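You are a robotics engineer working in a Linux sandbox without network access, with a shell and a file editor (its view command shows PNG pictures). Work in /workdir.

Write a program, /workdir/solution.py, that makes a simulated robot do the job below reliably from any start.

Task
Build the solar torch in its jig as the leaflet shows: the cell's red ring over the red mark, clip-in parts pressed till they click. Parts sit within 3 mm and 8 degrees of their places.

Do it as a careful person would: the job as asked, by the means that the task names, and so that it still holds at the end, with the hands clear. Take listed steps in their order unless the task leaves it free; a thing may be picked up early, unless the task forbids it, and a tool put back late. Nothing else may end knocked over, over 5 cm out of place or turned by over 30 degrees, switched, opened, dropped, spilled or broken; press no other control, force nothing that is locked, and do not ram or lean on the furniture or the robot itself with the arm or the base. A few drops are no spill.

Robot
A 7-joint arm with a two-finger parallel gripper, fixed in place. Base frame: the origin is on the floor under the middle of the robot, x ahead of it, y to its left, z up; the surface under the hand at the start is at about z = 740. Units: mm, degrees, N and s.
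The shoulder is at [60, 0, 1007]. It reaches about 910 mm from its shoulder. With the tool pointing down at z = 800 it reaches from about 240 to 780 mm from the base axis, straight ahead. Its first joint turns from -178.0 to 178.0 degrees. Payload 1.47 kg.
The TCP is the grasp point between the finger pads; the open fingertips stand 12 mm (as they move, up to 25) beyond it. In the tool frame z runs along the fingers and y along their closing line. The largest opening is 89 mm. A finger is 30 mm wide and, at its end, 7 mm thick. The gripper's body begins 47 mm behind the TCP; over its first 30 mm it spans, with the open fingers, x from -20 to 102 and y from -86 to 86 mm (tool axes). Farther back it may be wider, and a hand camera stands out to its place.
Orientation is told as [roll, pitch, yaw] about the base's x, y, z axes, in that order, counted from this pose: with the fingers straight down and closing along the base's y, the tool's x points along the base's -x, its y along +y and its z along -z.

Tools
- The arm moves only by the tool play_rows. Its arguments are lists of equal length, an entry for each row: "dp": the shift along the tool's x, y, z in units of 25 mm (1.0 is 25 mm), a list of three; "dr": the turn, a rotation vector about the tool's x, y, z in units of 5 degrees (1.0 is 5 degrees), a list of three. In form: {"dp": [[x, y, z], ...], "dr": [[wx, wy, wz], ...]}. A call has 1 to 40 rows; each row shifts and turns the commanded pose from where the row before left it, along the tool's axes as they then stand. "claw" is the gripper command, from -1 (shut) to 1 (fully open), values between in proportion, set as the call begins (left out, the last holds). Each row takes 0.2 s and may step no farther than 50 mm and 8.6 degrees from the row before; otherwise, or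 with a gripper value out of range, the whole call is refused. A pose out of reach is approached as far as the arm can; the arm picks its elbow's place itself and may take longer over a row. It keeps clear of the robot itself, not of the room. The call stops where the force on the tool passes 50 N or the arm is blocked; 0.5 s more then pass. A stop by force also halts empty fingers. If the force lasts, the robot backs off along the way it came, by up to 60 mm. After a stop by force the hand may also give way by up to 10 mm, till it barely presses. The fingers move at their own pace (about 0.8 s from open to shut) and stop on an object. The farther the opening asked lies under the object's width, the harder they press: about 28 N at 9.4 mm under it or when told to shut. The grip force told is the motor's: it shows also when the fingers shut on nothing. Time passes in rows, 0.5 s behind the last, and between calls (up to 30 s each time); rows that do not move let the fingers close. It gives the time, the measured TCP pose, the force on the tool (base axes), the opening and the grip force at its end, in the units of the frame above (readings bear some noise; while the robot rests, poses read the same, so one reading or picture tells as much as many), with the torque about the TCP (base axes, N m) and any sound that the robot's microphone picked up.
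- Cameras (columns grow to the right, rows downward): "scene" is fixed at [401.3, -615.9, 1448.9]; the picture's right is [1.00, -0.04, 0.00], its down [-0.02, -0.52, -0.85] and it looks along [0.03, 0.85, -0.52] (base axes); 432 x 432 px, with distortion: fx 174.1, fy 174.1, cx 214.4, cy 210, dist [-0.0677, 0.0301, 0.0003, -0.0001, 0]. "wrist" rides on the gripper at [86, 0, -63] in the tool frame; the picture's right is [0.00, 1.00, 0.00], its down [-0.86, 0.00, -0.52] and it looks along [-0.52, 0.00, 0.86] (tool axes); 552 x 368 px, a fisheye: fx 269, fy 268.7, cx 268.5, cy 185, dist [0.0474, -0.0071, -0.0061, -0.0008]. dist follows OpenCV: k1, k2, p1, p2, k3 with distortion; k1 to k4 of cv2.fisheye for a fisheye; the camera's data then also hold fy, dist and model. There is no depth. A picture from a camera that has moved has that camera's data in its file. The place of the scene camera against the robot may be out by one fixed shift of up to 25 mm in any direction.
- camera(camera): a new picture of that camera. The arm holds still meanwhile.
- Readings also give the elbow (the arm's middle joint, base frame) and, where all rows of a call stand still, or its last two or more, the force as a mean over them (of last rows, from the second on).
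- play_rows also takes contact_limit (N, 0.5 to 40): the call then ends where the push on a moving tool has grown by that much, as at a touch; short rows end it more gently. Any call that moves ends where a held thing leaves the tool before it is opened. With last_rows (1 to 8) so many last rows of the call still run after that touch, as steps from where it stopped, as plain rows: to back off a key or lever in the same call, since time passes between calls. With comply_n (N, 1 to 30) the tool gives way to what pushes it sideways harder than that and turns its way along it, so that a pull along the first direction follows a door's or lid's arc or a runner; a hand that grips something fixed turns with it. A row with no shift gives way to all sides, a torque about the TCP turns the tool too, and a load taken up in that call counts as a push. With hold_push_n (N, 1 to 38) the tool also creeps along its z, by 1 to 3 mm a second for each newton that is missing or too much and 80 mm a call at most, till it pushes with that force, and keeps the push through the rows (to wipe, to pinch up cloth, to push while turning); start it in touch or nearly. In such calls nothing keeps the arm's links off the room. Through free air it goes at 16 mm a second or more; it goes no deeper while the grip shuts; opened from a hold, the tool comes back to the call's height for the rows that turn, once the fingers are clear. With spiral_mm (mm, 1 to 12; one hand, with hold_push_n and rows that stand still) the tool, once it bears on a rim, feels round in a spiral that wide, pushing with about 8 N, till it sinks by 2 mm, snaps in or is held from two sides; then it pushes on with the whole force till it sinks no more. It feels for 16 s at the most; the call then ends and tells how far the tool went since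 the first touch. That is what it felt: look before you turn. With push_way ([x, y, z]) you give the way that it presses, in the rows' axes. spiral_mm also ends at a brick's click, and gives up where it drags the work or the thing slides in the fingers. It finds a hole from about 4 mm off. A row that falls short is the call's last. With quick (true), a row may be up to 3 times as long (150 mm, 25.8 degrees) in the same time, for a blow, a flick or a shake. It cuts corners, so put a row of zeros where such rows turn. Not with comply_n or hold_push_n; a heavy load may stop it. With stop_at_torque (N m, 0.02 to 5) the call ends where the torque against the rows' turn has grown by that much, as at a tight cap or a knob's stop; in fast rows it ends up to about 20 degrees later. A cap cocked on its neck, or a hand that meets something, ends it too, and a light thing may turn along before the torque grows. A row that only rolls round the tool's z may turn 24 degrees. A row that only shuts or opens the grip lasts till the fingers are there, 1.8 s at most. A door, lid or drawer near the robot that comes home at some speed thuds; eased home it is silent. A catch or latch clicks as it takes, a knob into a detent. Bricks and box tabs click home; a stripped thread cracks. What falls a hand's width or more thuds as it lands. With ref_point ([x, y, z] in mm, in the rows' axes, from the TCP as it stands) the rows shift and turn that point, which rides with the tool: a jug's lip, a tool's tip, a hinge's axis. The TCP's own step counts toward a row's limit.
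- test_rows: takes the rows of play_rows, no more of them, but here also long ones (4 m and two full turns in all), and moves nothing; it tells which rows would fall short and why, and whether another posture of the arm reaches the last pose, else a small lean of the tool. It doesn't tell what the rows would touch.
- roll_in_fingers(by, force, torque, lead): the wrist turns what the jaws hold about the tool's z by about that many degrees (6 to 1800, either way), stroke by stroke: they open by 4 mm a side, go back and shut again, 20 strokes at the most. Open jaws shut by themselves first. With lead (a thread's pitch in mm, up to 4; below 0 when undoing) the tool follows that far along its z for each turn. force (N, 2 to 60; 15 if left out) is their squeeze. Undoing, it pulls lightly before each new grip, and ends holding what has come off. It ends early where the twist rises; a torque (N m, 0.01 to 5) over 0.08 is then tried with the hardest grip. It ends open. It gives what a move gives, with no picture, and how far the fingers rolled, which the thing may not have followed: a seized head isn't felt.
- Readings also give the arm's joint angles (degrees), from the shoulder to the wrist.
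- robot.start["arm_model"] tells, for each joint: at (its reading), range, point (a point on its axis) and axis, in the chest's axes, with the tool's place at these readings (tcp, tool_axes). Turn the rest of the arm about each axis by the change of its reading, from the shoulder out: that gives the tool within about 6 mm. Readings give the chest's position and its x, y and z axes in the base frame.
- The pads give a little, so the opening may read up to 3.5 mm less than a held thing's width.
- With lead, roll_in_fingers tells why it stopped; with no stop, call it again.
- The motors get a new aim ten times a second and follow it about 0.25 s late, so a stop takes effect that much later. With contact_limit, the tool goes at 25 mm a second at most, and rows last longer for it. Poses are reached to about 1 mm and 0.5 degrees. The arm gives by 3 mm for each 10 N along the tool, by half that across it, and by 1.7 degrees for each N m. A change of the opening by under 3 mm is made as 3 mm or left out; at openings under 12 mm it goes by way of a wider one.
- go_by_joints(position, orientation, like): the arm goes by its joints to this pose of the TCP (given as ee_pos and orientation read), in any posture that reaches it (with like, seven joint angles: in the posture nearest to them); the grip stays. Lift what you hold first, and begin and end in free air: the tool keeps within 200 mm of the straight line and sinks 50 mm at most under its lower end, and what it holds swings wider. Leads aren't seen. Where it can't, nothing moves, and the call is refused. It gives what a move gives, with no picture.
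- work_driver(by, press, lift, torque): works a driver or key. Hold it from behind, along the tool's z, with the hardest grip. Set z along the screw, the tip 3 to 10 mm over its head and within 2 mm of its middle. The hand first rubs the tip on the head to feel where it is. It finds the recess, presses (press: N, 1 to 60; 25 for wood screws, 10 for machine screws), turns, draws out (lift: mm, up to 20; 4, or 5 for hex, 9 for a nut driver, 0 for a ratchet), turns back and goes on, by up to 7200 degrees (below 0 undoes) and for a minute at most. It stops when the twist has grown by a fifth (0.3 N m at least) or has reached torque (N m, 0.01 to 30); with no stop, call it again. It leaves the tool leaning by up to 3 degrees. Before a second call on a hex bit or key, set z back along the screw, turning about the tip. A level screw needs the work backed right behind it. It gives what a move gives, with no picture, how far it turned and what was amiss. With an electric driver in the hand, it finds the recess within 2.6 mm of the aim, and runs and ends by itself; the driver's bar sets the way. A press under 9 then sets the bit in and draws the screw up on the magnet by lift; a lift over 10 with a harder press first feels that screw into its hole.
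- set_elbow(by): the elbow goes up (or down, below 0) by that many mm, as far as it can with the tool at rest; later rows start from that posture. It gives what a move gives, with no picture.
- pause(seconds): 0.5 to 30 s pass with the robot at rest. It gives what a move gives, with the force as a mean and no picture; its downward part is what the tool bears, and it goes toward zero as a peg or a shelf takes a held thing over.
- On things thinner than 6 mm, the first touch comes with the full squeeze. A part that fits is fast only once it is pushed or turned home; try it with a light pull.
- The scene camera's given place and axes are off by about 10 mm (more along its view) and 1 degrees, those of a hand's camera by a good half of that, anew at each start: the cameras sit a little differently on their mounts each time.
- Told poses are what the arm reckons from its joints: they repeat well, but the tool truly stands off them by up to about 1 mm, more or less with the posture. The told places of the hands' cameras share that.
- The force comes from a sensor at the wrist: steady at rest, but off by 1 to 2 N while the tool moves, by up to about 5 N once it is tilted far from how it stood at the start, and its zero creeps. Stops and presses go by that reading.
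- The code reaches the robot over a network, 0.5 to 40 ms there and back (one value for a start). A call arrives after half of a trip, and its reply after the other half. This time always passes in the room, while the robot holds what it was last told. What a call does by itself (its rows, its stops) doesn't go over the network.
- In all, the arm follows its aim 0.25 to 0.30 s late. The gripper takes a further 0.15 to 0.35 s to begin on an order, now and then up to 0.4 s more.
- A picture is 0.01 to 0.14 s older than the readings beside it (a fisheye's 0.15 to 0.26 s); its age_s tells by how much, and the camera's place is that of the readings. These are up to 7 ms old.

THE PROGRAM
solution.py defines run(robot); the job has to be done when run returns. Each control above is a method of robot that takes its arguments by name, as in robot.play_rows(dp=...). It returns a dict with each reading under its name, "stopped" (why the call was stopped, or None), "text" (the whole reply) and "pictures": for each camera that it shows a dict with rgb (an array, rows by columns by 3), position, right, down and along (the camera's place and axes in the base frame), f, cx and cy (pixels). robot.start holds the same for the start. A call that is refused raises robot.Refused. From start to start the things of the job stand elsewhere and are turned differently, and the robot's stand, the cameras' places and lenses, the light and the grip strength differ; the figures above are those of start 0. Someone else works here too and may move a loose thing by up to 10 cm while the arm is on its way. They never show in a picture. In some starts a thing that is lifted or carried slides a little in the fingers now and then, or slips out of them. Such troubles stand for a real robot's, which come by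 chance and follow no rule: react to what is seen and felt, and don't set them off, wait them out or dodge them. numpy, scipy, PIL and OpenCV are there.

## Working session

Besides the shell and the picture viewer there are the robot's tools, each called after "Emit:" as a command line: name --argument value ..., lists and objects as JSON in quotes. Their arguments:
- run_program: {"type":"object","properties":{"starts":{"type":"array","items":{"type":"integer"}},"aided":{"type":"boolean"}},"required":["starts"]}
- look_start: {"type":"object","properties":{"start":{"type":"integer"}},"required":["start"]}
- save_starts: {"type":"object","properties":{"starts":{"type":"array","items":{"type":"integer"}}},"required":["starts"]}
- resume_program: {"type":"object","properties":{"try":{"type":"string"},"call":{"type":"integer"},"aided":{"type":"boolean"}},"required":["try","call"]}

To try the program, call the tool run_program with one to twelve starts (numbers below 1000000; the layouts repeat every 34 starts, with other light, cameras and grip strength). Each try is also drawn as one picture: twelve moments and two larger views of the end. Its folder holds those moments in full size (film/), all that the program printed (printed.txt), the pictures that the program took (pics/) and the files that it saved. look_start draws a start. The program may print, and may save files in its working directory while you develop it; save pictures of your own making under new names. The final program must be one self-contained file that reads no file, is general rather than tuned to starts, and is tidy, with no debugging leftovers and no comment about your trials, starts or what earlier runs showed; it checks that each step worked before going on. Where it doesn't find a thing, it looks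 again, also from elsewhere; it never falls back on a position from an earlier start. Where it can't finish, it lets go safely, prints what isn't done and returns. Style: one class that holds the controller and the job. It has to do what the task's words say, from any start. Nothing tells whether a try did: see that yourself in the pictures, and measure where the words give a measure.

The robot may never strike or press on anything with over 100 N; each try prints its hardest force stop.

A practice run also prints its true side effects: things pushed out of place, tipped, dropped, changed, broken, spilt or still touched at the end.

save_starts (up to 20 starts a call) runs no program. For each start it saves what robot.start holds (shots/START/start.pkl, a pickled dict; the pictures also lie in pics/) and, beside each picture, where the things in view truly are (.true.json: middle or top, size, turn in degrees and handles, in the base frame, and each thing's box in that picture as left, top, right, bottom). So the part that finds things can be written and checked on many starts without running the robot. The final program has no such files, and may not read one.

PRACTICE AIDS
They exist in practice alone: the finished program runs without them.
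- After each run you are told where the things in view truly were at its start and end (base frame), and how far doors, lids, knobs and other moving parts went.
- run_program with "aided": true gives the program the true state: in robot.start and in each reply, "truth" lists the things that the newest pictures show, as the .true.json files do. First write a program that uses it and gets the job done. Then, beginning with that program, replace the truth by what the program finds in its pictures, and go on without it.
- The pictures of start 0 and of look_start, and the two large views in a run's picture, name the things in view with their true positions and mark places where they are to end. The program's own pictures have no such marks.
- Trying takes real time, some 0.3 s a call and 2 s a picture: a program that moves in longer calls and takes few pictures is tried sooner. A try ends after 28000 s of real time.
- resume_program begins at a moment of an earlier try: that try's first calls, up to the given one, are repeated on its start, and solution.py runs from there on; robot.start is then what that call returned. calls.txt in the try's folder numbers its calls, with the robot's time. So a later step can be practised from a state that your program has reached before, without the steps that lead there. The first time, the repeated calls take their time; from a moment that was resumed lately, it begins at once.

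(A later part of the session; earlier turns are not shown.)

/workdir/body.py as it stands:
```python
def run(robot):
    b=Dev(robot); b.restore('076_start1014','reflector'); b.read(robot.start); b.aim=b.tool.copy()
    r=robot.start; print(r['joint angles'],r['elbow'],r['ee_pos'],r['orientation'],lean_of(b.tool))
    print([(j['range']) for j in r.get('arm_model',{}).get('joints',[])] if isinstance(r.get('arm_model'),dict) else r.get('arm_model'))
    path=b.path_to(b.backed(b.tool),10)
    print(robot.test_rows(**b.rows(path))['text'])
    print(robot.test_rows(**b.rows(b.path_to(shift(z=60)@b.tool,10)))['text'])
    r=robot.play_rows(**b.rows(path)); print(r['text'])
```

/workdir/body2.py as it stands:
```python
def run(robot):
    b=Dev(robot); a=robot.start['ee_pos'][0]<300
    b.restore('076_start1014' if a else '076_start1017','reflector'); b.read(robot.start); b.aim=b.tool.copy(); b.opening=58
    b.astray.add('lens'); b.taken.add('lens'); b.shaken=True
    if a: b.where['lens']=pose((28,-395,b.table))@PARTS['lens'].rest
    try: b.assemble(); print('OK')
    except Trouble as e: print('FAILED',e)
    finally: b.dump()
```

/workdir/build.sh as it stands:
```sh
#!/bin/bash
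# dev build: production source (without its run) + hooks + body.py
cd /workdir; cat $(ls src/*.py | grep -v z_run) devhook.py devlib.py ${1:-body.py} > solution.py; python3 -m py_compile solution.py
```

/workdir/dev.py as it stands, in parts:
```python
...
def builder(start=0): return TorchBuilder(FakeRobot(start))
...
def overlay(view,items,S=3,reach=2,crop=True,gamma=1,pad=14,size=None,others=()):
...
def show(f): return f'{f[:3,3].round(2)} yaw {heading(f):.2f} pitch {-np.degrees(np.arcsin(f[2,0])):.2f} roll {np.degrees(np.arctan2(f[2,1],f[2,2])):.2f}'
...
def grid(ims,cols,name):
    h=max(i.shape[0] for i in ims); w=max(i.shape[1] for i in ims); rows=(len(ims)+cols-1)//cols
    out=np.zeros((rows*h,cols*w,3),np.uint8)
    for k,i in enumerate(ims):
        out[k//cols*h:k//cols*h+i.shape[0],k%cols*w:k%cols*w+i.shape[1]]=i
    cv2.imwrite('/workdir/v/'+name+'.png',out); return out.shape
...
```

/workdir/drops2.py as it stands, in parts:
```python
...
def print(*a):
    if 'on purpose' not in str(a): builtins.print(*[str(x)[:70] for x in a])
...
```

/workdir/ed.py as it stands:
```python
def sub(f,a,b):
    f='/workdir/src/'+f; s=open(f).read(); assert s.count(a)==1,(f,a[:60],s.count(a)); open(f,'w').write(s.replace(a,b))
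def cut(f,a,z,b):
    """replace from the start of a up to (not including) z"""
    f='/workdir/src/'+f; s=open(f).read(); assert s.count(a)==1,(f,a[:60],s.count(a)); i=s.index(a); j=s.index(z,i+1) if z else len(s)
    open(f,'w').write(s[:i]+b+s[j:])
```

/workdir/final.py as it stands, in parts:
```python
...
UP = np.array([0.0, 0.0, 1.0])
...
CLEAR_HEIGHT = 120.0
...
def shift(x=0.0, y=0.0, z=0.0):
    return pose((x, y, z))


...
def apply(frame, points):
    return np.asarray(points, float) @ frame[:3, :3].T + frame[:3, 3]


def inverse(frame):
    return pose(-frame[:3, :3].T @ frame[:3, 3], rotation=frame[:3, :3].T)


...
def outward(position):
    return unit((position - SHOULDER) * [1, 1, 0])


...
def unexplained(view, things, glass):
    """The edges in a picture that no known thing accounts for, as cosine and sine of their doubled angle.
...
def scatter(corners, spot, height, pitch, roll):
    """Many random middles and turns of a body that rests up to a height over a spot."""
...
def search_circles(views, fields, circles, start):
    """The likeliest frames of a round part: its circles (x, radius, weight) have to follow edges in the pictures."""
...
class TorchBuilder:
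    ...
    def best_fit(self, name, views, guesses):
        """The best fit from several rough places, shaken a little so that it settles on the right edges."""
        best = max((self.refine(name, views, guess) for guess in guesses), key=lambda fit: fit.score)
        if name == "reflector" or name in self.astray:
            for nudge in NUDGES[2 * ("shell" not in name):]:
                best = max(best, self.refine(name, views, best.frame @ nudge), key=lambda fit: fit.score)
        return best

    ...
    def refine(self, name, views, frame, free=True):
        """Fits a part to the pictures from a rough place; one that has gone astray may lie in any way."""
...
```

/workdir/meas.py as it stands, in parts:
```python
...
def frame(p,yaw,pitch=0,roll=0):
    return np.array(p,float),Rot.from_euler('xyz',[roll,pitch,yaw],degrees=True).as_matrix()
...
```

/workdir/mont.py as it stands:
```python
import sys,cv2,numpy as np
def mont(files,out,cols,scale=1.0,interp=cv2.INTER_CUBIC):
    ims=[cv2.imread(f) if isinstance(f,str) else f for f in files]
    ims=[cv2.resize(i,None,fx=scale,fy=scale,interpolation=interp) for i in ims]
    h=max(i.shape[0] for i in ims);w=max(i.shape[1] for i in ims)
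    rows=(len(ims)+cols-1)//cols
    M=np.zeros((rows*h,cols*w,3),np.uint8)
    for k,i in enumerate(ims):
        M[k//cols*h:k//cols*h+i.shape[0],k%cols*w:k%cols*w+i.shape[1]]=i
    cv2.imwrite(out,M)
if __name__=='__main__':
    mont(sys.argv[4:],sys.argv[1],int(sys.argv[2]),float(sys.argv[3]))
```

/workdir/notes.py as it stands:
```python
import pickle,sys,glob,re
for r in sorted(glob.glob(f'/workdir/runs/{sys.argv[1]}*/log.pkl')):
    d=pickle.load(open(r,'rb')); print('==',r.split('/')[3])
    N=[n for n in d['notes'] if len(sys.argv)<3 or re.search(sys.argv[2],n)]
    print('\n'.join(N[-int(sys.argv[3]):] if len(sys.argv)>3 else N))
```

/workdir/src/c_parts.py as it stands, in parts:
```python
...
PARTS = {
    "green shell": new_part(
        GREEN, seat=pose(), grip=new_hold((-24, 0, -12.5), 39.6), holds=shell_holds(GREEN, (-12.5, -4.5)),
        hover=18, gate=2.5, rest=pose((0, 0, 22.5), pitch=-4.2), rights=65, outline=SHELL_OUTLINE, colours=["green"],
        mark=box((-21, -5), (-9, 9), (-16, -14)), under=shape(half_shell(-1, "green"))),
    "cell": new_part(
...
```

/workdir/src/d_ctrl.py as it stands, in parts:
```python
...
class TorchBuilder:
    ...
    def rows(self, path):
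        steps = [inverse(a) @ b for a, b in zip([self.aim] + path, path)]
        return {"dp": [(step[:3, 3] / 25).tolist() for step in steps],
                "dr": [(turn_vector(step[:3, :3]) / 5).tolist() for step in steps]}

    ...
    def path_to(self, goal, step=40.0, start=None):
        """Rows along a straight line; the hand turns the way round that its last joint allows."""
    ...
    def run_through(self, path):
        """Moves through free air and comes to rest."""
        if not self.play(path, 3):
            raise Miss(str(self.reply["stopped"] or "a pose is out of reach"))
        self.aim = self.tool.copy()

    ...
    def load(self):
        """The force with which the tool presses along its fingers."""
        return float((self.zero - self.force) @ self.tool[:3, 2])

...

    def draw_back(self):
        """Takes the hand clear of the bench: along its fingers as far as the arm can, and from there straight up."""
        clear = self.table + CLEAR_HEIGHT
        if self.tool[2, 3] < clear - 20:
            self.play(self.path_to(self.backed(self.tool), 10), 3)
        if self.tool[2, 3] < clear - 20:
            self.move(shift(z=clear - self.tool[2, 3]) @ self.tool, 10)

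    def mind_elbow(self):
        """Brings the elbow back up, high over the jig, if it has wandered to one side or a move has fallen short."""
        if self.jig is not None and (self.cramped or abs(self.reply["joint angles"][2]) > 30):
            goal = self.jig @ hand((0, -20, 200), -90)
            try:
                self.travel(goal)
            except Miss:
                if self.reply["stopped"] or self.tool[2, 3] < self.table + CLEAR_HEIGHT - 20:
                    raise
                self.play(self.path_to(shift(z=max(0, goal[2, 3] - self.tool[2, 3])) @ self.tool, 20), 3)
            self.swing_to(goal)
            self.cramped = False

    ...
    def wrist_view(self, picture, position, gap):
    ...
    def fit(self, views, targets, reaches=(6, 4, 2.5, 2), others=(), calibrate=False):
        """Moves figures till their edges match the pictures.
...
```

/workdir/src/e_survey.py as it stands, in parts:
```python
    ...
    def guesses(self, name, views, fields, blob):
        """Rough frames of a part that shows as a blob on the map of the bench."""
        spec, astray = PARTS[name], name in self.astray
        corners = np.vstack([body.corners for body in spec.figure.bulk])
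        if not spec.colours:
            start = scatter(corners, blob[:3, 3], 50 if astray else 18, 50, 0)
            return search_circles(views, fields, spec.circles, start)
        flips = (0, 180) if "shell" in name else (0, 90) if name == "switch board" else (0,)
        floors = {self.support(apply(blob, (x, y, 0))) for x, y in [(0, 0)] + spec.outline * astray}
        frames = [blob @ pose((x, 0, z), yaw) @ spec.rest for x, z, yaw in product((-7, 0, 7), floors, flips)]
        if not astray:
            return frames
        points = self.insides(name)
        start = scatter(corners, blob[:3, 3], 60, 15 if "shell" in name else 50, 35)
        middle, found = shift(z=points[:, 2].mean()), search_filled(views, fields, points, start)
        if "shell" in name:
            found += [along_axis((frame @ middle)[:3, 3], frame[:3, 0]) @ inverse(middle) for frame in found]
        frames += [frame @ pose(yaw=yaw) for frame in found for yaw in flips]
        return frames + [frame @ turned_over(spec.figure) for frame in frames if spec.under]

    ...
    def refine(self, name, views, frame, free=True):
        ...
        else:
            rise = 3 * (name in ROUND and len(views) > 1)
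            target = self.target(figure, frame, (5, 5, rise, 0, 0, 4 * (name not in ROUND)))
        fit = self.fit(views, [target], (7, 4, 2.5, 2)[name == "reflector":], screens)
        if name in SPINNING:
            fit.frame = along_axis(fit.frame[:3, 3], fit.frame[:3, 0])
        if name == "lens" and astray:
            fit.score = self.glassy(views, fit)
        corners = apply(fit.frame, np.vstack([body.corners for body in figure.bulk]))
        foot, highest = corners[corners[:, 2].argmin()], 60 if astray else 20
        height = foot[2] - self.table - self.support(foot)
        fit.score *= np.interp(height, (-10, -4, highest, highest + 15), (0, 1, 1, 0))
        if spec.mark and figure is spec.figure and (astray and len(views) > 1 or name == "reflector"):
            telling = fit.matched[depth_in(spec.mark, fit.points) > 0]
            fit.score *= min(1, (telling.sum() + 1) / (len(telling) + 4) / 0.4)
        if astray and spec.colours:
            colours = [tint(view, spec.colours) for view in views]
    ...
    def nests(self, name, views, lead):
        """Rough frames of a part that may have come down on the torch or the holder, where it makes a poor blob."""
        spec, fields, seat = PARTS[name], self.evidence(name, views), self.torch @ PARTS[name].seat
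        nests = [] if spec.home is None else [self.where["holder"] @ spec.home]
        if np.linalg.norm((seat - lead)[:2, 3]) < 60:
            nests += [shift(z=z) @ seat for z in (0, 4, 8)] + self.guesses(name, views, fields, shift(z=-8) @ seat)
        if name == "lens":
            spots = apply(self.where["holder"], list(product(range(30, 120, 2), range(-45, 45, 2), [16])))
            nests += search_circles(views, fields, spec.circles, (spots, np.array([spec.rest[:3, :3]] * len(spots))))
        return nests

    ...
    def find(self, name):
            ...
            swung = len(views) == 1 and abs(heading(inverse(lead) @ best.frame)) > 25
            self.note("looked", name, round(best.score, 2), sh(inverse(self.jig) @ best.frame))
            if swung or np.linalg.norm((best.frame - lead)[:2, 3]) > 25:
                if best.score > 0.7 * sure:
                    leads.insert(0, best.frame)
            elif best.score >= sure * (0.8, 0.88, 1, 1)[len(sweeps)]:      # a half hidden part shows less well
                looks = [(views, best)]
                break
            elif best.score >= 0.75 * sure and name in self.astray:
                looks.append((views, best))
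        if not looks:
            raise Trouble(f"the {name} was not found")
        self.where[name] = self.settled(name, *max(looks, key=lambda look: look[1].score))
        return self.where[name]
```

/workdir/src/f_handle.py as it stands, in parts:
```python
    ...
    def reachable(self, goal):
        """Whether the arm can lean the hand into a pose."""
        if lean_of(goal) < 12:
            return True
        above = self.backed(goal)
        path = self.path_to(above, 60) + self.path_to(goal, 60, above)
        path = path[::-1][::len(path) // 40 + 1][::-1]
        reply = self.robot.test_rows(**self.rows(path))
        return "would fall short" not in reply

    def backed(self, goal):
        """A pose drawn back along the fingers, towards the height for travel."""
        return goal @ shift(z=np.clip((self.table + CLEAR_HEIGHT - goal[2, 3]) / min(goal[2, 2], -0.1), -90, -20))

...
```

View /workdir/runs/079_start1017/film.png

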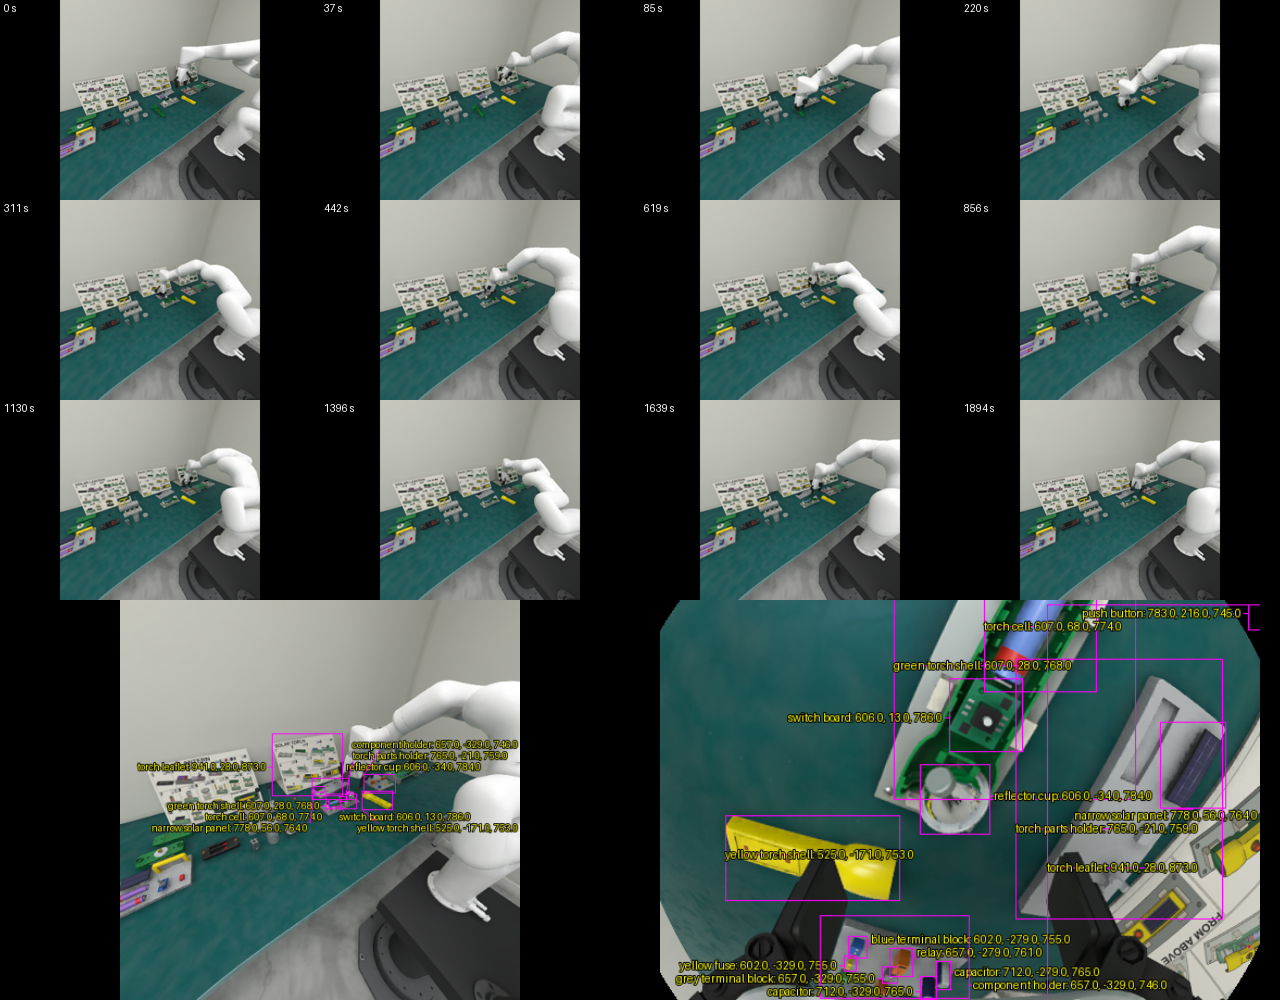

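```bash
cd /workdir && grep -n "^def " src/b_shapes.py src/c_parts.py && sed -n '/^def unknown/,$p' src/b_shapes.py; cat mkbench.py bench.py
```

```text
src/b_shapes.py:5:def solid(corners, look="any", creases=True):
src/b_shapes.py:23:def box(xs, ys, zs, look="any", creases=True):
src/b_shapes.py:27:def turned(profile, look="any", arc=(0, 360), sides=32, creases=False):
src/b_shapes.py:33:def line(corners, look, kind="step", closed=False, spacing=2.0):
src/b_shapes.py:45:def patch(xs, ys, z, look, kind="step", spacing=2.0):
src/b_shapes.py:50:def ring(x, y, z, radius, look, kind="step", count=20):
src/b_shapes.py:56:def hoop(x, radius, look, kind="step", count=40):
src/b_shapes.py:63:def shape(solids=(), lines=(), bulk=None):
src/b_shapes.py:69:def fingers(gap, grown=0.0, look=None):
src/b_shapes.py:82:def gripper(gap):
src/b_shapes.py:88:def gather(things, points=()):
src/b_shapes.py:97:def distance(fixed, moving, frame):
src/b_shapes.py:105:def lowest(bodies, frame):
src/b_shapes.py:109:def turned_over(figure):
src/b_shapes.py:115:def depth_in(body, points):
src/b_shapes.py:120:def hidden_by(body, points, eye):
src/b_shapes.py:128:def concealed(things, points, eye):
src/b_shapes.py:138:def visible_edges(figure, frame, view, others):
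src/b_shapes.py:169:def trace_edges(figure, frame, view, reach, others=()):
src/b_shapes.py:207:def unknown(view, things):
src/b_shapes.py:224:def unexplained(view, things, glass):
src/b_shapes.py:236:def in_frames(points, centres, turns):
src/b_shapes.py:241:def evolve(rate, images, centres, turns, levers, count):
src/b_shapes.py:254:def scatter(corners, spot, height, pitch, roll):
src/b_shapes.py:264:def search_circles(views, fields, circles, start):
src/b_shapes.py:278:def inner_points(bodies):
src/b_shapes.py:285:def filled(views, covers, points):
src/b_shapes.py:290:def search_filled(views, covers, points, start):
src/c_parts.py:5:def both_sides(xs, ys, zs, look="any"):
src/c_parts.py:9:def saddle(xs):
src/c_parts.py:14:def end_stop(side, top):
src/c_parts.py:19:def shell_wall(inset):
src/c_parts.py:43:def rectangle(x, y):
src/c_parts.py:47:def disc(radius):
src/c_parts.py:51:def half_shell(side, look):
src/c_parts.py:79:def new_hold(origin, width, crosswise=False, avoid=(), thin=False):
src/c_parts.py:87:def shell_holds(figure, heights):
src/c_parts.py:93:def squared(held, hold):
src/c_parts.py:101:def layings(spec, held, hold):
src/c_parts.py:112:def new_part(figure, seat, grip, holds, hover, gate, squeeze=12.0, home=None, rest=pose(), rights=50, likes=(pose(),),
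def unknown(view, things):
    """Per pixel: whether it shows neither a known thing nor the edge of a known plate."""
    known = np.zeros(view.clear.shape, np.uint8)
    for figure, frame in things:
        for body in figure.bulk:
            points = body.points[apply(inverse(view.pose) @ frame, body.points)[:, 2] > 0]
            edges = pixels(view, apply(frame, points)).astype(np.int32)
            if np.ptp(body.corners[:, 1]) > 70 > np.ptp(body.corners[:, 2]):
                for at in edges:
                    cv2.circle(known, at.tolist(), 1, 1, -1)
                continue
            for x in np.unique((points[:, 0] - body.corners[:, 0].min()) // 60):      # long edges show bent
                near = np.abs(points[:, 0] - body.corners[:, 0].min() - 60 * x - 30) < 34
                cv2.fillConvexPoly(known, cv2.convexHull(edges[near]), 1)
    return view.clear * (1 - cv2.dilate(known, np.ones((7, 7))))


def unexplained(view, things, glass):
    """The edges in a picture that no known thing accounts for, as cosine and sine of their doubled angle.

    Glass shows on a pale plate only by its cool tint.
    """
    level = np.log(cv2.GaussianBlur(view.rgb[..., 0] + view.rgb[..., 1], (0, 0), 0.8) + 60)
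    level -= glass * cue(view, "cool") / 36
    gx, gy = (cv2.Sobel(level, -1, *order) / 8 for order in ((1, 0), (0, 1)))
    weight = unknown(view, things) / (gx * gx + gy * gy + 0.035 ** 2)
    return np.dstack([gx * gx - gy * gy, 2 * gx * gy]) * weight[..., None]


def in_frames(points, centres, turns):
    """The same points in each of many frames."""
    return centres[:, None] + points @ turns.transpose(0, 2, 1)


def evolve(rate, images, centres, turns, levers, count):
    """Breeds the best of many middles and turns, on ever sharper images, and returns them as frames."""
    random = np.random.default_rng(0)
    for blur, spread, keep, cell in ((3.5, 2.5, 1000, 3), (2.5, 2.0, 600, 3), (2.0, 1.3, 400, 3), (1.5, 0.8, 200, 4),
                                     (1.0, 0.5, 100, 4), (1.0, 0, count, 6)):
        order = np.argsort(-rate([cv2.GaussianBlur(image, (0, 0), blur) for image in images], centres, turns))
        niche = np.round(np.hstack([centres, levers[1] * turns[:, :, 0]]) / cell)[order]
        best = np.repeat(order[np.sort(np.unique(niche, axis=0, return_index=True)[1])[:keep]], 12)
        jitter = (np.arange(len(best)) % 12 > 0)[:, None] * random.normal(0, spread, (2, len(best), 3))
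        centres, turns = centres[best] + jitter[0], turns[best] @ Rotation.from_rotvec(jitter[1] / levers).as_matrix()
    return [pose(centre, rotation=rotation) for centre, rotation in zip(centres[::12], turns[::12])]


def scatter(corners, spot, height, pitch, roll):
    """Many random middles and turns of a body that rests up to a height over a spot."""
    random, count = np.random.default_rng(1), 20000
    angles = np.column_stack([random.uniform(-180, 180, count), random.normal(0, (pitch, roll), (count, 2))])
    turns = Rotation.from_euler("ZYX", angles, degrees=True).as_matrix()
    centres = spot + random.uniform(-22, 22, (count, 3)) * [1, 1, 0]
    centres[:, 2] += height * random.uniform(size=count) ** 1.5 - (turns[:, 2] @ corners.T).min(1)
    return centres - turns @ corners.mean(0) * [1, 1, 0], turns


def search_circles(views, fields, circles, start):
    """The likeliest frames of a round part: its circles (x, radius, weight) have to follow edges in the pictures."""
    def rate(blurred, centres, turns):
        total = 0
        for (x, radius, weight), (view, field) in product(circles, zip(views, blurred)):
            at = pixels(view, in_frames(hoop(x, radius, None, count=24).points, centres, turns)).astype(np.float32)
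            u, v = np.moveaxis(np.roll(at, -1, 1) - np.roll(at, 1, 1), 2, 0)
            cosine, sine = np.moveaxis(sample(field, at), 2, 0)
            total += weight * (((v * v - u * u) * cosine - 2 * u * v * sine) / (u * u + v * v + 1.0)).mean(1)
        return total

    return [along_axis(frame[:3, 3], frame[:3, 0]) for frame in evolve(rate, fields, *start, (np.inf, 23, 23), 8)]


def inner_points(bodies):
    """Some points that lie just inside the edges of bodies."""
    points = np.vstack([body.points for body in bodies])
    middle, size = (points.max(0) + points.min(0)) / 2, np.ptp(points, axis=0) / 2
    return middle + (points[::len(points) // 50 + 1] - middle) * (1 - 2 / size).clip(0)


def filled(views, covers, points):
    """For each view, the share of points (along the last but one axis) that show a colour."""
    return [sample(image, pixels(view, points), UNSEEN).mean(-1) for view, image in zip(views, covers)]


def search_filled(views, covers, points, start):
    """The likeliest frames of a part whose inner points have to show its colour in every picture."""
    def rate(blurred, centres, turns):
        return sum(filled(views, blurred, in_frames(points, centres, turns)))

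    length, width, _ = np.ptp(points, axis=0) / 2
    covers = [np.maximum(image, UNSEEN * (1 - view.clear)) for view, image in zip(views, covers)]
    return evolve(rate, covers, *start, (width, length, length), 6)
# collects three-view looks at stray parts, with the truth, into bench/
import re,collections
from dev import *
TN={'green shell':'green torch shell','cell':'torch cell','switch board':'switch board','reflector':'reflector cup','lens':'torch lens','yellow shell':'yellow torch shell','solar panel':'narrow solar panel','push button':'push button'}
C=collections.Counter()
for r in [r for p in sys.argv[1].split(',') for r in sorted(glob.glob(f'runs/{p}*'))]:
    if not os.path.exists(r+'/log.pkl'): continue
    d=pickle.load(open(r+'/log.pkl','rb')); L=d['log']; marks=sorted(d['marks'].values(),key=lambda m:m[0]); seen=collections.Counter(); prev=None; trouble=set(); gone={x.split('GIVEUP ')[1][:6] for x in d['notes'] if 'GIVEUP' in x}
    cur=None
    for t in d['notes']:
        g=re.match(r'\d+ grip ([a-z ]+?) -?\d',t)
        if g: cur=g[1]
        if '!!' in t and cur: trouble.add(cur)
        m=re.match(r'(\d+) looked (.*) ([\d.]+) \((\S+) (\S+) (\S+) y(\S+) p(\S+) r(\S+)\)',t)
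        if not m: continue
        n,name=int(m[1]),m[2]; old=prev; prev=m
        c=[l for l in L if n-7<=l['n']<=n and l['tag'].startswith('view_of')][-3:] if False else [l for l in L if l['n']<=n][-3:]
        if name not in trouble or len(c)<3 or not all(l['tag'].startswith('view_of') for l in c) or n-c[0]['n']>8 or not [s for k,s in marks if k<=n]: continue
        st=[s for k,s in marks if k<=n][-1]
        T=[x for l in c for x in l['truth'] or [] if x['name']==TN[name]]
        b=builder(0); b.__dict__.update(st); V=[b.wrist_view(l['pic'],l['pos'],l['gap']) for l in c]
        aim=np.mean([v.pose[:3,3]+80*unit(v.pose[:3,2]*[1,1,0]) for v in V],0)
        lead=pose((*aim[:2],b.table))@PARTS[name].rest
        if old and old[2]==name:
            v=[float(x) for x in old.groups()[3:]]; f=b.jig@pose(v[:3],v[3],v[4])@rolled(v[5])
            if np.linalg.norm((f[:3,3]-aim)[:2])<14 and np.isfinite(f).all(): lead=f
        far=np.linalg.norm((np.array(T[0]['centre'])-aim)[:2]) if T else 999
        key=(name,tuple(np.round(np.array(T[0]['centre'])/4)) if T else None,far<25, far<25 or tuple(np.round(aim[:2]/40)))
        seen[key]+=1
        if seen[key]>1: continue
        st={k:v for k,v in st.items() if k in('where','done','mount','jig','torch','table','taken','clutter','bare','cells')}
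        st['where'].pop(name,None)
        pickle.dump(dict(name=name,state=st,pics=[(l['pic'],l['pos'],l['gap']) for l in c],lead=lead,truth=T[0] if T else None,far=far,score=float(m[3])),open(f'bench/{name.split()[0]}_{r[5:8]}_{r[14:]}_{n}.pkl','wb'))
        C[name,'near' if far<25 else 'far' if far<150 else 'out']+=1
    del d,L
print(sorted(C.items()))
# bench.py PREFIX[,PREFIX] [-v] : identify on the logged looks; prints the wrong ones and a summary; pictures in v/a.png
import re,time,collections
from dev import *
from multiprocessing import Pool
def load(f):
    e=pickle.load(open(f,'rb')); b=builder(0); b.__dict__.update(e['state']); b.astray={e['name']}; b.vacant=[]
    return e,b,[b.wrist_view(*p) for p in e['pics']]
def one(f):
    e,b,V=load(f); name,T=e['name'],e['truth']; spec=PARTS[name]; t0=time.time()
    fit=b.identify(name,V,e['lead']); off=np.linalg.norm((fit.frame-e['lead'])[:2,3]); F=b.settled(name,V,fit)
    cs=np.vstack([x.corners for x in spec.figure.bulk]); mid=apply(F,(cs.max(0)+cs.min(0))/2)
    err=np.linalg.norm(mid-np.array(T['centre'])-[0,0,b.table-740]) if T else 999
    if 'shell' in name and T: err=max(0,err-(6 if name[0]=='g' else 5))
    tilt=np.degrees(np.arccos(np.clip(F[2,2],-1,1))); terr=0
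    if T and name not in SPINNING: terr=abs(tilt-T['tilt'])
    good=err<3 and terr<12
    if e['far']<25: verdict='ok' if good and fit.score>=spec.sure else 'LOW' if good else 'WRONG' if off<=25 and fit.score>=spec.sure else 'ASTRAY' if err>25 else 'poor'
    else: verdict='led' if err<25 and fit.score>.7*spec.sure else 'FALSE' if off<=25 and fit.score>=spec.sure else 'misled' if off>25 and fit.score>.7*spec.sure else 'none'
    q=apply(inverse(b.jig),mid).round().astype(int)
    txt=f"{f[6:-4]} {verdict} s{fit.score:.2f} e{err:.1f} tilt {tilt:.0f}/{T and T['tilt']} at {q} far {e['far']:.0f}"
    fig=spec.under if F[2,2]<0 and spec.under else spec.figure
    im=overlay(V[best_views(V,mid,1)[0] if best_views(V,mid,1) else 1],[(fig,F)],3,gamma=.8,size=(210,210),pad=25); cv2.putText(im,f[6:-4].split('_',1)[1]+' '+verdict,(2,12),0,.42,(255,255,255),1,cv2.LINE_AA)
    return name,verdict,txt,im,time.time()-t0,fit.score
if __name__=='__main__':
    F=[f for p in sys.argv[1].split(',') for f in sorted(glob.glob(f'bench/{p}*'))]
    res=Pool(2,maxtasksperchild=10).map(one,F,1); quiet=() if '-v' in sys.argv else ('ok','led','none','misled')
    for r in res:
        if r[1] not in quiet: print(r[2])
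    for name in dict.fromkeys(r[0] for r in res):
        R=[r for r in res if r[0]==name]; ok=sorted(r[5] for r in R if r[1]=='ok')
        print(name,dict(collections.Counter(r[1] for r in R)),'ok scores',np.round(ok[:3]+ok[len(ok)//2:][:1],2),'%.1fs'%np.mean([r[4] for r in R]))
    ims=[r[3] for r in res if r[1] not in quiet]
    if ims: grid(ims[:30],6,'a')
```

```bash
cd /workdir && cat > t45.py <<'E'
from dev import *
import time
d=pickle.load(open('runs/079_start1017/log.pkl','rb')); b=builder(0); b.__dict__.update(d['state']); b.vacant=[]
name='reflector'; spec=PARTS[name]; ims=[]
for n in (211,235,371,445,546):
    c=[l for l in d['log'] if l['n']<=n][-3:]; V=[b.wrist_view(l['pic'],l['pos'],l['gap']) for l in c]
    T=[x for l in c for x in l['truth'] if x['name']=='reflector cup'][0]
    seat=b.torch@spec.seat; corners=np.vstack([x.corners for x in spec.figure.bulk]); t=time.time()
    F=[unexplained(v,[],False) for v in V]
    G=search_circles(V,F,spec.circles,scatter(corners,apply(seat,(-10,0,-24)),25,50,0))
    fits=sorted((b.refine(name,V,g) for g in G),key=lambda f:-f.score)
    f=b.best_fit(name,V,G)
    print(n,T['centre'],T['yaw'],T['tilt'],'|',apply(f.frame,(-12,0,0)).round(1),show(inverse(b.torch)@f.frame),round(f.score,2),round(f.share,2),np.round([x.score for x in fits],2),round(time.time()-t,1))
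    ims+=[overlay(v,[(spec.figure,f.frame)],3,size=(260,260),pad=25) for v in V]
grid(ims,6,'a')
E
python3 t45.py; ls bench | grep -c reflector
```

```text
211 [606.0, -32.0, 785.0] -63.0 103 | [605.6 -32.8 785.1] [67.76  2.78 -2.89] yaw 27.34 pitch 45.45 roll 0.00 0.75 0.75 [0.72 0.71 0.71 0.52 0.48 0.4  0.37 0.24] 2.1
235 [606.0, -32.0, 785.0] -63.0 103 | [605.7 -33.  784.8] [67.94  2.9  -3.22] yaw 27.20 pitch 45.30 roll 0.00 0.74 0.74 [0.74 0.74 0.74 0.73 0.54 0.5  0.4  0.14] 2.1
371 [605.0, -32.0, 785.0] -64.0 104 | [604.4 -32.9 784.7] [68.11  1.43 -3.17] yaw 25.22 pitch 44.47 roll 0.00 0.7 0.7 [0.69 0.69 0.67 0.62 0.57 0.52 0.41 0.37] 2.1
445 [605.0, -32.0, 785.0] -64.0 104 | [604.3 -33.  784.9] [68.19  1.33 -3.03] yaw 25.49 pitch 44.33 roll 0.00 0.71 0.71 [0.71 0.71 0.71 0.7  0.56 0.55 0.54 0.51] 1.9
546 [606.0, -34.0, 784.0] -42.0 97 | [605.6 -34.8 783.3] [68.98  6.38 -2.77] yaw 48.25 pitch 33.22 roll 0.00 0.73 0.73 [0.69 0.69 0.57 0.56 0.54 0.53 0.39 0.35] 2.1
48
```

View /workdir/v/a.png

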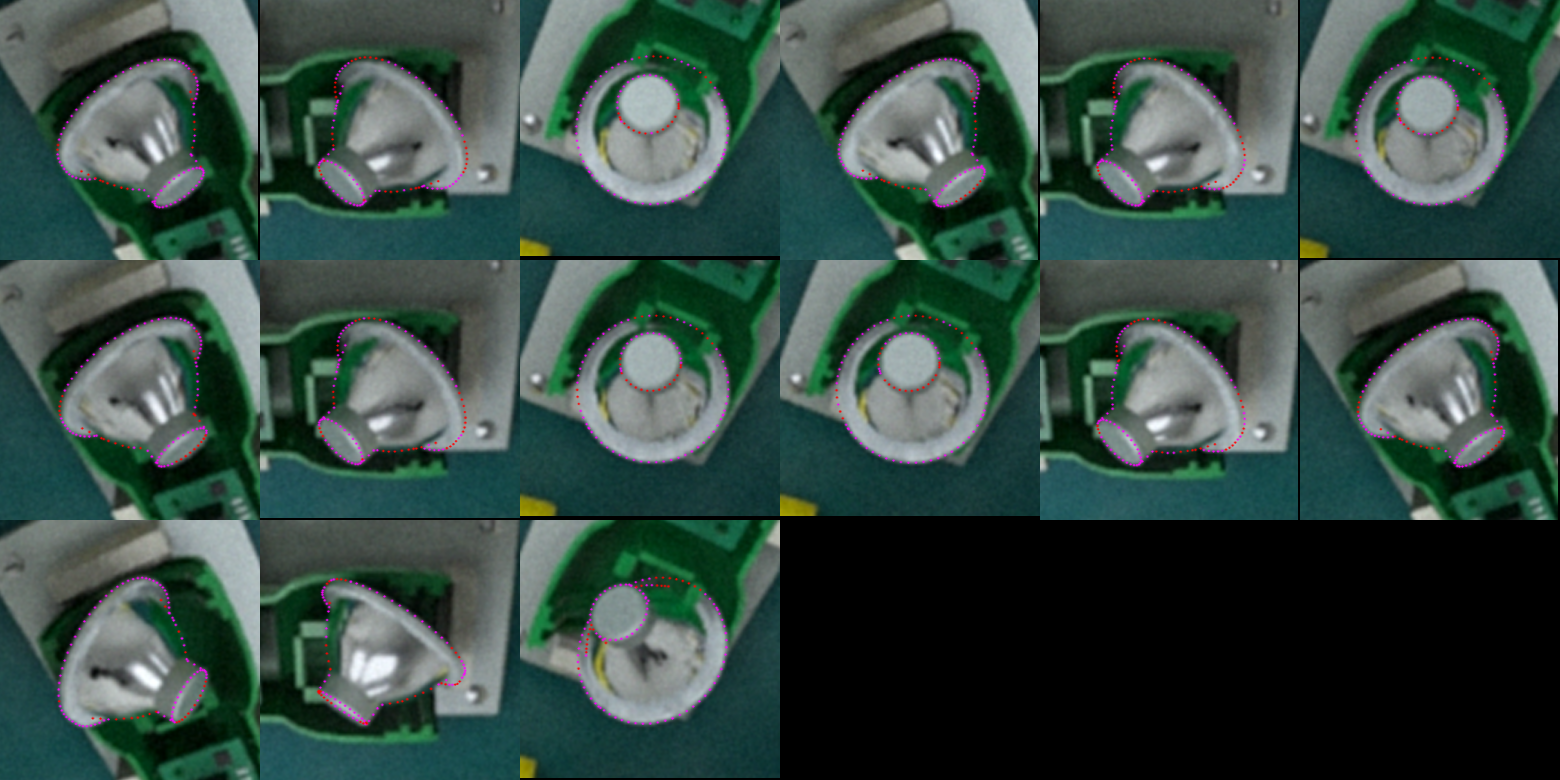

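```bash
cd /workdir && python3 bench.py reflector,lens | tail -12 && PYTHONPATH=. python3 - <<'E'
from ed import *
sub('e_survey.py','''            nests += [shift(z=z) @ seat for z in (0, 4, 8)] + self.guesses(name, views, fields, shift(z=-8) @ seat)
''','''            nests += [shift(z=z) @ seat for z in (0, 4, 8)] + self.guesses(name, views, fields, shift(z=-8) @ seat)
            if spec.circles:        # down in the shell, its edges count as explained
                start = scatter(corners_of(spec.figure), apply(seat, (-10, 0, -24)), 35, 50, 0)
                nests += search_circles(views, [unexplained(view, [], False) for view in views], spec.circles, start)
''')
sub('e_survey.py','''        corners = np.vstack([body.corners for body in spec.figure.bulk])
''','''        corners = corners_of(spec.figure)
''')
sub('e_survey.py','''apply(fit.frame, np.vstack([body.corners for body in figure.bulk]))''','''apply(fit.frame, corners_of(figure))''')
sub('b_shapes.py','''def lowest(bodies, frame):''','''def corners_of(figure):
    return np.vstack([body.corners for body in figure.bulk])


def lowest(bodies, frame):''')
sub('e_survey.py','''best.score >= 0.75 * sure and name''','''best.score >= max(0.44, 0.75 * sure) and name''')
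cut('d_ctrl.py','    def draw_back(self):','    def mind_elbow(self):','''    def in_reach(self, path):
        path = path[::-1][::len(path) // 40 + 1][::-1]
        return "would fall short" not in self.robot.test_rows(**self.rows(path))

    def raised(self, frame):
        """A pose lifted to the height for travel, unless it is higher already."""
        return shift(z=max(0, self.table + CLEAR_HEIGHT - frame[2, 3])) @ frame

    def draw_back(self):
        """Takes the hand clear of the bench: along its fingers if the arm can, else straight up, else outward."""
        rise = self.table + CLEAR_HEIGHT - self.tool[2, 3]
        if rise > 20:
            away = shift(*rise * (UP + outward(self.tool[:3, 3]) / 2)) @ self.tool
            paths = [self.path_to(via, 10) + self.path_to(self.raised(via), 10, via)
                     for via in (self.backed(self.tool), self.tool, away)]
            self.run_through(next(filter(self.in_reach, paths), paths[-1]))

''')
cut('f_handle.py','        above = self.backed(goal)\n','    def backed(self, goal):','''        stops = [self.aim, self.raised(self.backed(goal)), self.backed(goal), goal]
        return self.in_reach([row for start, end in zip(stops, stops[1:]) for row in self.path_to(end, 60, start)])

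''')
E
grep -n "corners for body" src/*.py; python3 bench.py reflector,lens | tail -12
```

```text
reflector {'led': 16, 'ok': 31, 'none': 1} ok scores [0.61 0.68 0.7  0.85] 9.1s
lens {'ok': 25, 'misled': 3, 'none': 18, 'led': 13} ok scores [0.62 0.63 0.64 0.77] 7.3s
src/b_shapes.py:106:    return np.vstack([body.corners for body in figure.bulk])
Still running in the background as job /tmp/bash_jobs.1000/9edb9fb27d6a (pid 16274).
```

```bash
cd /workdir && tail -5 /tmp/bash_jobs.1000/9edb9fb27d6a/stdout; ./build.sh body2.py
```

```text
lens {'ok': 25, 'misled': 3, 'none': 18, 'led': 13} ok scores [0.62 0.63 0.64 0.77] 7.3s
src/b_shapes.py:106:    return np.vstack([body.corners for body in figure.bulk])
lens_033_8_330 FALSE s0.64 e222.6 tilt 4/116 at [70  1 40] far 222
reflector {'led': 16, 'ok': 31, 'none': 1} ok scores [0.61 0.68 0.7  0.85] 9.2s
lens {'ok': 25, 'misled': 3, 'none': 17, 'FALSE': 1, 'led': 13} ok scores [0.62 0.63 0.64 0.77] 7.1s
```

Emit:
resume_program --try "075_start1014" --call 348 --aided true

```text
start 1014: the program ran to its end; ended at 1241 s after 319 calls; force stops 0; side effects: none; picture: runs/080_start1014/film.png
truly, at the start (base frame, mm): green torch shell middle [208.0, -466.0, 751.0], turned -107.0 degrees; switch board middle [34.0, -683.0, 769.0], turned 177.0 degrees; reflector cup middle [273.0, -608.0, 753.0], turned -93.0 degrees; torch lens middle [-74.0, -668.0, 766.0], turned 177.0 degrees; torch cell middle [107.0, -642.0, 758.0], turned -3.0 degrees; yellow torch shell middle [-130.0, -437.0, 753.0], turned -132.0 degrees; narrow solar panel middle [104.0, -689.0, 764.0], turned 177.0 degrees; push button middle [-117.0, -603.0, 745.0], turned -63.0 degrees; torch parts holder middle [30.0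, -662.0, 759.0], turned 177.0 degrees; torch leaflet middle [28.0, -841.0, 873.0], turned 180.0 degrees; thumb bolt middle [351.0, -673.0, 814.0], turned -180.0 degrees
truly, at the end (base frame, mm): yellow torch shell middle [27.0, -508.0, 793.0], turned 180.0 degrees; narrow solar panel middle [64.0, -508.0, 799.0], turned 180.0 degrees; push button middle [12.0, -507.0, 802.0], turned -157.0 degrees; torch parts holder middle [31.0, -662.0, 759.0], turned 177.0 degrees; blue terminal block middle [-279.0, -502.0, 755.0], turned 180.0 degrees; torch leaflet middle [28.0, -841.0, 873.0], turned 180.0 degrees; relay middle [-280.0, -557.0, 761.0], turned 180.0 degrees; mirror disc middle [336.0, -472.0, 748.0], turned -180.0 degrees; capacitor middle [-280.0, -612.0, 765.0], turned -180.0 degrees; light bar middle [354.0, -567.0, 769.0], turned -180.0 degrees; thumb bolt middle [351.0, -673.0, 814.0], turned -180.0 degrees; grey terminal block middle [-329.0, -557.0, 755.0], turned 180.0 degrees; component holder middle [-330.0, -557.0, 746.0], turned -180.0 degrees; light bar middle [396.0, -567.0, 769.0], turned -180.0 degrees; capacitor middle [-330.0, -612.0, 765.0], turned 0.0 degrees; lantern globe middle [418.0, -472.0, 777.0], turned 180.0 degrees
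OK
```

Emit:
resume_program --try "075_start1017" --call 294 --aided true

```text
start 1017: the program ran to its end; ended at 1369 s after 363 calls; force stops 0; side effects: none; picture: runs/081_start1017/film.png
truly, at the start (base frame, mm): green torch shell middle [557.0, 210.0, 751.0], turned 8.0 degrees; switch board middle [785.0, -14.0, 769.0], turned -83.0 degrees; reflector cup middle [683.0, 25.0, 753.0], turned -65.0 degrees; torch lens middle [790.0, -123.0, 766.0], turned -83.0 degrees; torch cell middle [732.0, 50.0, 758.0], turned 97.0 degrees; yellow torch shell middle [525.0, -171.0, 753.0], turned 10.0 degrees; narrow solar panel middle [778.0, 56.0, 764.0], turned -83.0 degrees; torch parts holder middle [765.0, -21.0, 759.0], turned -83.0 degrees; blue terminal block middle [602.0, -279.0, 755.0], turned -90.0 degrees; relay middle [657.0, -279.0, 761.0], turned -90.0 degrees; mirror disc middle [572.0, 336.0, 748.0], turned -90.0 degrees; capacitor middle [712.0, -279.0, 765.0], turned -90.0 degrees; yellow fuse middle [602.0, -329.0, 755.0], turned -90.0 degrees; light bar middle [667.0, 355.0, 769.0], turned -90.0 degrees; grey terminal block middle [657.0, -329.0, 755.0], turned -90.0 degrees; thumb bolt middle [773.0, 352.0, 814.0], turned -90.0 degrees
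truly, at the end (base frame, mm): green torch shell middle [607.0, 27.0, 768.0], turned -90.0 degrees; yellow torch shell middle [607.0, 27.0, 793.0], turned -90.0 degrees; narrow solar panel middle [607.0, 64.0, 799.0], turned -89.0 degrees; push button middle [607.0, 13.0, 802.0], turned 77.0 degrees; torch parts holder middle [765.0, -21.0, 759.0], turned -83.0 degrees; torch leaflet middle [941.0, 28.0, 873.0], turned -90.0 degrees; mirror disc middle [572.0, 336.0, 748.0], turned -90.0 degrees; light bar middle [667.0, 355.0, 769.0], turned -90.0 degrees; thumb bolt middle [773.0, 352.0, 814.0], turned -90.0 degrees; component holder middle [657.0, -329.0, 746.0], turned -90.0 degrees; light bar middle [667.0, 397.0, 769.0], turned -90.0 degrees; lantern globe middle [572.0, 418.0, 777.0], turned -90.0 degrees; light bar holder middle [667.0, 418.0, 749.0], turned -90.0 degrees; thumb bolt middle [773.0, 404.0, 814.0], turned -90.0 degrees; light bar middle [667.0, 439.0, 769.0], turned -90.0 degrees; bolt holder middle [772.0, 428.0, 756.0], turned -90.0 degrees
Going back: the reflector has left its seat.
Trying again: the yellow shell is no longer where it was.
OK
```

```bash
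cd /workdir && PYTHONPATH=. python3 - <<'E'
from ed import *
sub('e_survey.py','''            if spec.circles:        # down in the shell, its edges count as explained''','''            if name == "reflector":     # down in the shell, its edges count as explained''')
E
python3 notes.py 081 | cut -c1-150 | head -50; cat drops.py
```

```text
== 081_start1017
197 looked lens 0.62 (138.4 162.3 18.9 y-10.6 p-79.9 r0.0)
203 looked lens 0.58 (138.4 162.0 18.9 y155.7 p80.7 r0.0)
205 torch (-0.7 -0.3 40.0 y-0.0 p-0.0 r0.0) 0.84
205 seated switch board (-0.6 0.4 0.1 y-0.0 p0.1 r-0.3) 0.94
205 seated reflector (0.3 0.6 0.0 y0.8 p0.0 r0.0) 0.32
211 looked reflector 0.71 (67.2 2.5 37.0 y27.3 p44.5 r0.0)
217 looked reflector 0.76 (67.1 2.4 37.1 y27.0 p45.4 r0.0)
241 grip reflector 2.1 28.3 False 16 28 (-32.7 0.0 21.6 y0.0 p0.0 r-180.0) 45
245 last look (-0.0 -0.2 -0.4 y0.5 p0.4 r-0.5) 0.52
251 aside (-0.0 -112.0 30.0 y-180.0 p-30.3 r0.0) 30
264 looked reflector 0.82 (0.9 -111.7 19.9 y176.3 p-31.5 r0.0)
265 grip reflector 2.5 1.3 True 45.6 57.6 (0.0 0.0 19.9 y-0.0 p0.0 r-180.0) 31
269 last look (-0.0 0.1 -0.7 y0.2 p-0.1 r0.1) 0.89
278 held reflector 0.5 1.1 0.73
285 lowered 0 0 (-0.1 0.2 3.3 y-0.3 p-0.1 r-0.0) 0.5 None
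293 top reflector -0.3 -0.3 0
297 torch (-0.8 -0.2 40.0 y-0.4 p-0.0 r0.0) 0.82
297 seated reflector (0.0 -0.0 -0.1 y-0.0 p-0.0 r-0.1) 0.73
303 looked lens 0.61 (138.2 162.3 18.8 y161.6 p81.0 r0.0)
309 looked lens 0.59 (138.0 162.2 18.7 y-23.2 p-80.9 r0.0)
317 grip lens 2.5 26.5 False 46 58 (-25.5 -0.2 12.6 y180.0 p30.0 r-180.0) 52
321 last look (0.0 -0.1 -0.1 y0.0 p0.0 r0.0) 0.71
334 held lens -0.5 0.6 0.82
339 lowered 0 0 (0.7 2.0 10.2 y-1.2 p6.1 r-19.5) -15.9 None
341 held lens -0.3 0.3 0.89
349 lowered 1 0 (2.1 1.6 9.4 y-1.1 p5.4 r-19.4) -17.1 None
351 held lens -0.5 0.5 0.87
355 lowered -1 0 (-0.6 2.1 10.1 y-1.0 p6.1 r-18.9) -16.1 None
357 held lens -0.4 0.5 0.94
362 lowered 0 1 (0.7 2.8 10.2 y-1.0 p6.0 r-18.8) -16.0 None
364 held lens 0.2 0.5 0.92
369 lowered 0 -1 (0.9 1.0 10.2 y-1.1 p6.1 r-19.3) -16.0 None
371 held lens 0.1 0.4 0.93
375 lowered 2 0 (2.7 2.5 5.6 y-1.1 p5.8 r-18.9) -20.7 None
385 looked lens 0.57 (150.5 181.7 24.8 y-173.0 p5.0 r0.0)
385 grip lens 2.5 2.0 True 46 58 (11.4 1.0 24.2 y179.8 p-0.7 r-177.5) 6
389 last look (-1.0 -0.4 -0.1 y-0.0 p-0.0 r-0.0) 0.3
403 held lens -1.1 0.0 0.71
409 lowered 0 0 (-0.0 -0.5 3.4 y0.4 p-0.3 r-0.2) 0.0 None
416 top lens -0.1 -0.1 0
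420 top lens -0.4 -0.4 0
424 torch (-0.3 -1.0 40.0 y-0.0 p-0.0 r0.0) 0.81
424 seated lens (-1.0 0.1 0.1 y-0.2 p0.1 r0.0) 0.97
426 torch (-0.2 -0.9 40.0 y0.1 p-0.0 r0.0) 0.8
426 seated switch board (-0.2 0.3 0.1 y0.0 p0.2 r-0.5) 0.96
426 seated reflector (-0.0 0.0 -0.1 y0.2 p-0.1 r-0.0) 0.65
426 seated lens (-1.2 0.0 0.1 y-0.4 p0.1 r0.0) 0.88
428 looked yellow shell 0.65 (199.5 -82.8 0.0 y99.9 p-0.0 r0.0)
428 grip yellow shell 2.5 0.1 True 39.6 51.6 (-10.0 0.0 27.1 y-0.0 p-0.0 r180.0) 0
class Dropper(Dev):
    """dev only: lets go of each part once on its way to the jig"""
    which=None
    def __init__(self,robot):
        super().__init__(robot); self.dropped=set(); self.rng=np.random.default_rng(int(abs(robot.start['pictures']['scene']['position'][0])*1000)%99991+SEED)
    def insert(self,name):
        if name in self.dropped or (self.which and name not in self.which): return super().insert(name)
        self.dropped.add(name); held=self.holding
        goal=shift(z=PARTS[name].hover+22)@self.torch@PARTS[name].seat@inverse(held.frame)
        start,end=(shift(z=max(0,self.table+CLEAR_HEIGHT-f[2,3]))@f for f in (self.aim,goal))
        path=self.path_to(start,20)+self.path_to(end,25,start)
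        k=int(self.rng.integers(1,max(2,len(path)-5)))
        self.opening=held.width+16
        if not self.play(path[:k]): raise Miss("real slip")
        self.play(path[k:k+4],2,claw=2*self.opening/OPEN-1); self.aim=self.tool.copy()
        self.note('DROP',name,k,len(path),sh(inverse(self.jig)@self.tool))
        self.free_hand(); self.marks['drop '+name]=(self.robot.n,self.state())
        raise Miss('dropped on purpose')
    def attempt(self,step,*a):
        try: return super().attempt(step,*a)
        except Trouble as e:
            if not a or not isinstance(a[0],str) or a[0] in('green shell','yellow shell'): raise
            print('GIVEUP',a[0],e); self.note('GIVEUP',a[0],e); self.done.append(a[0]); self.where.pop(a[0],None); self.free_hand()
SEED=6
import builtins
def print(*a):
    if 'on purpose' not in str(a): builtins.print(*a)
def run(robot):
    b=Dropper(robot)
    try: b.build()
    finally: b.dump()
```

```bash
cd /workdir && sed -i 's/^SEED=6/SEED=7/' drops.py && ./build.sh drops.py
```

```text
(no output)
```

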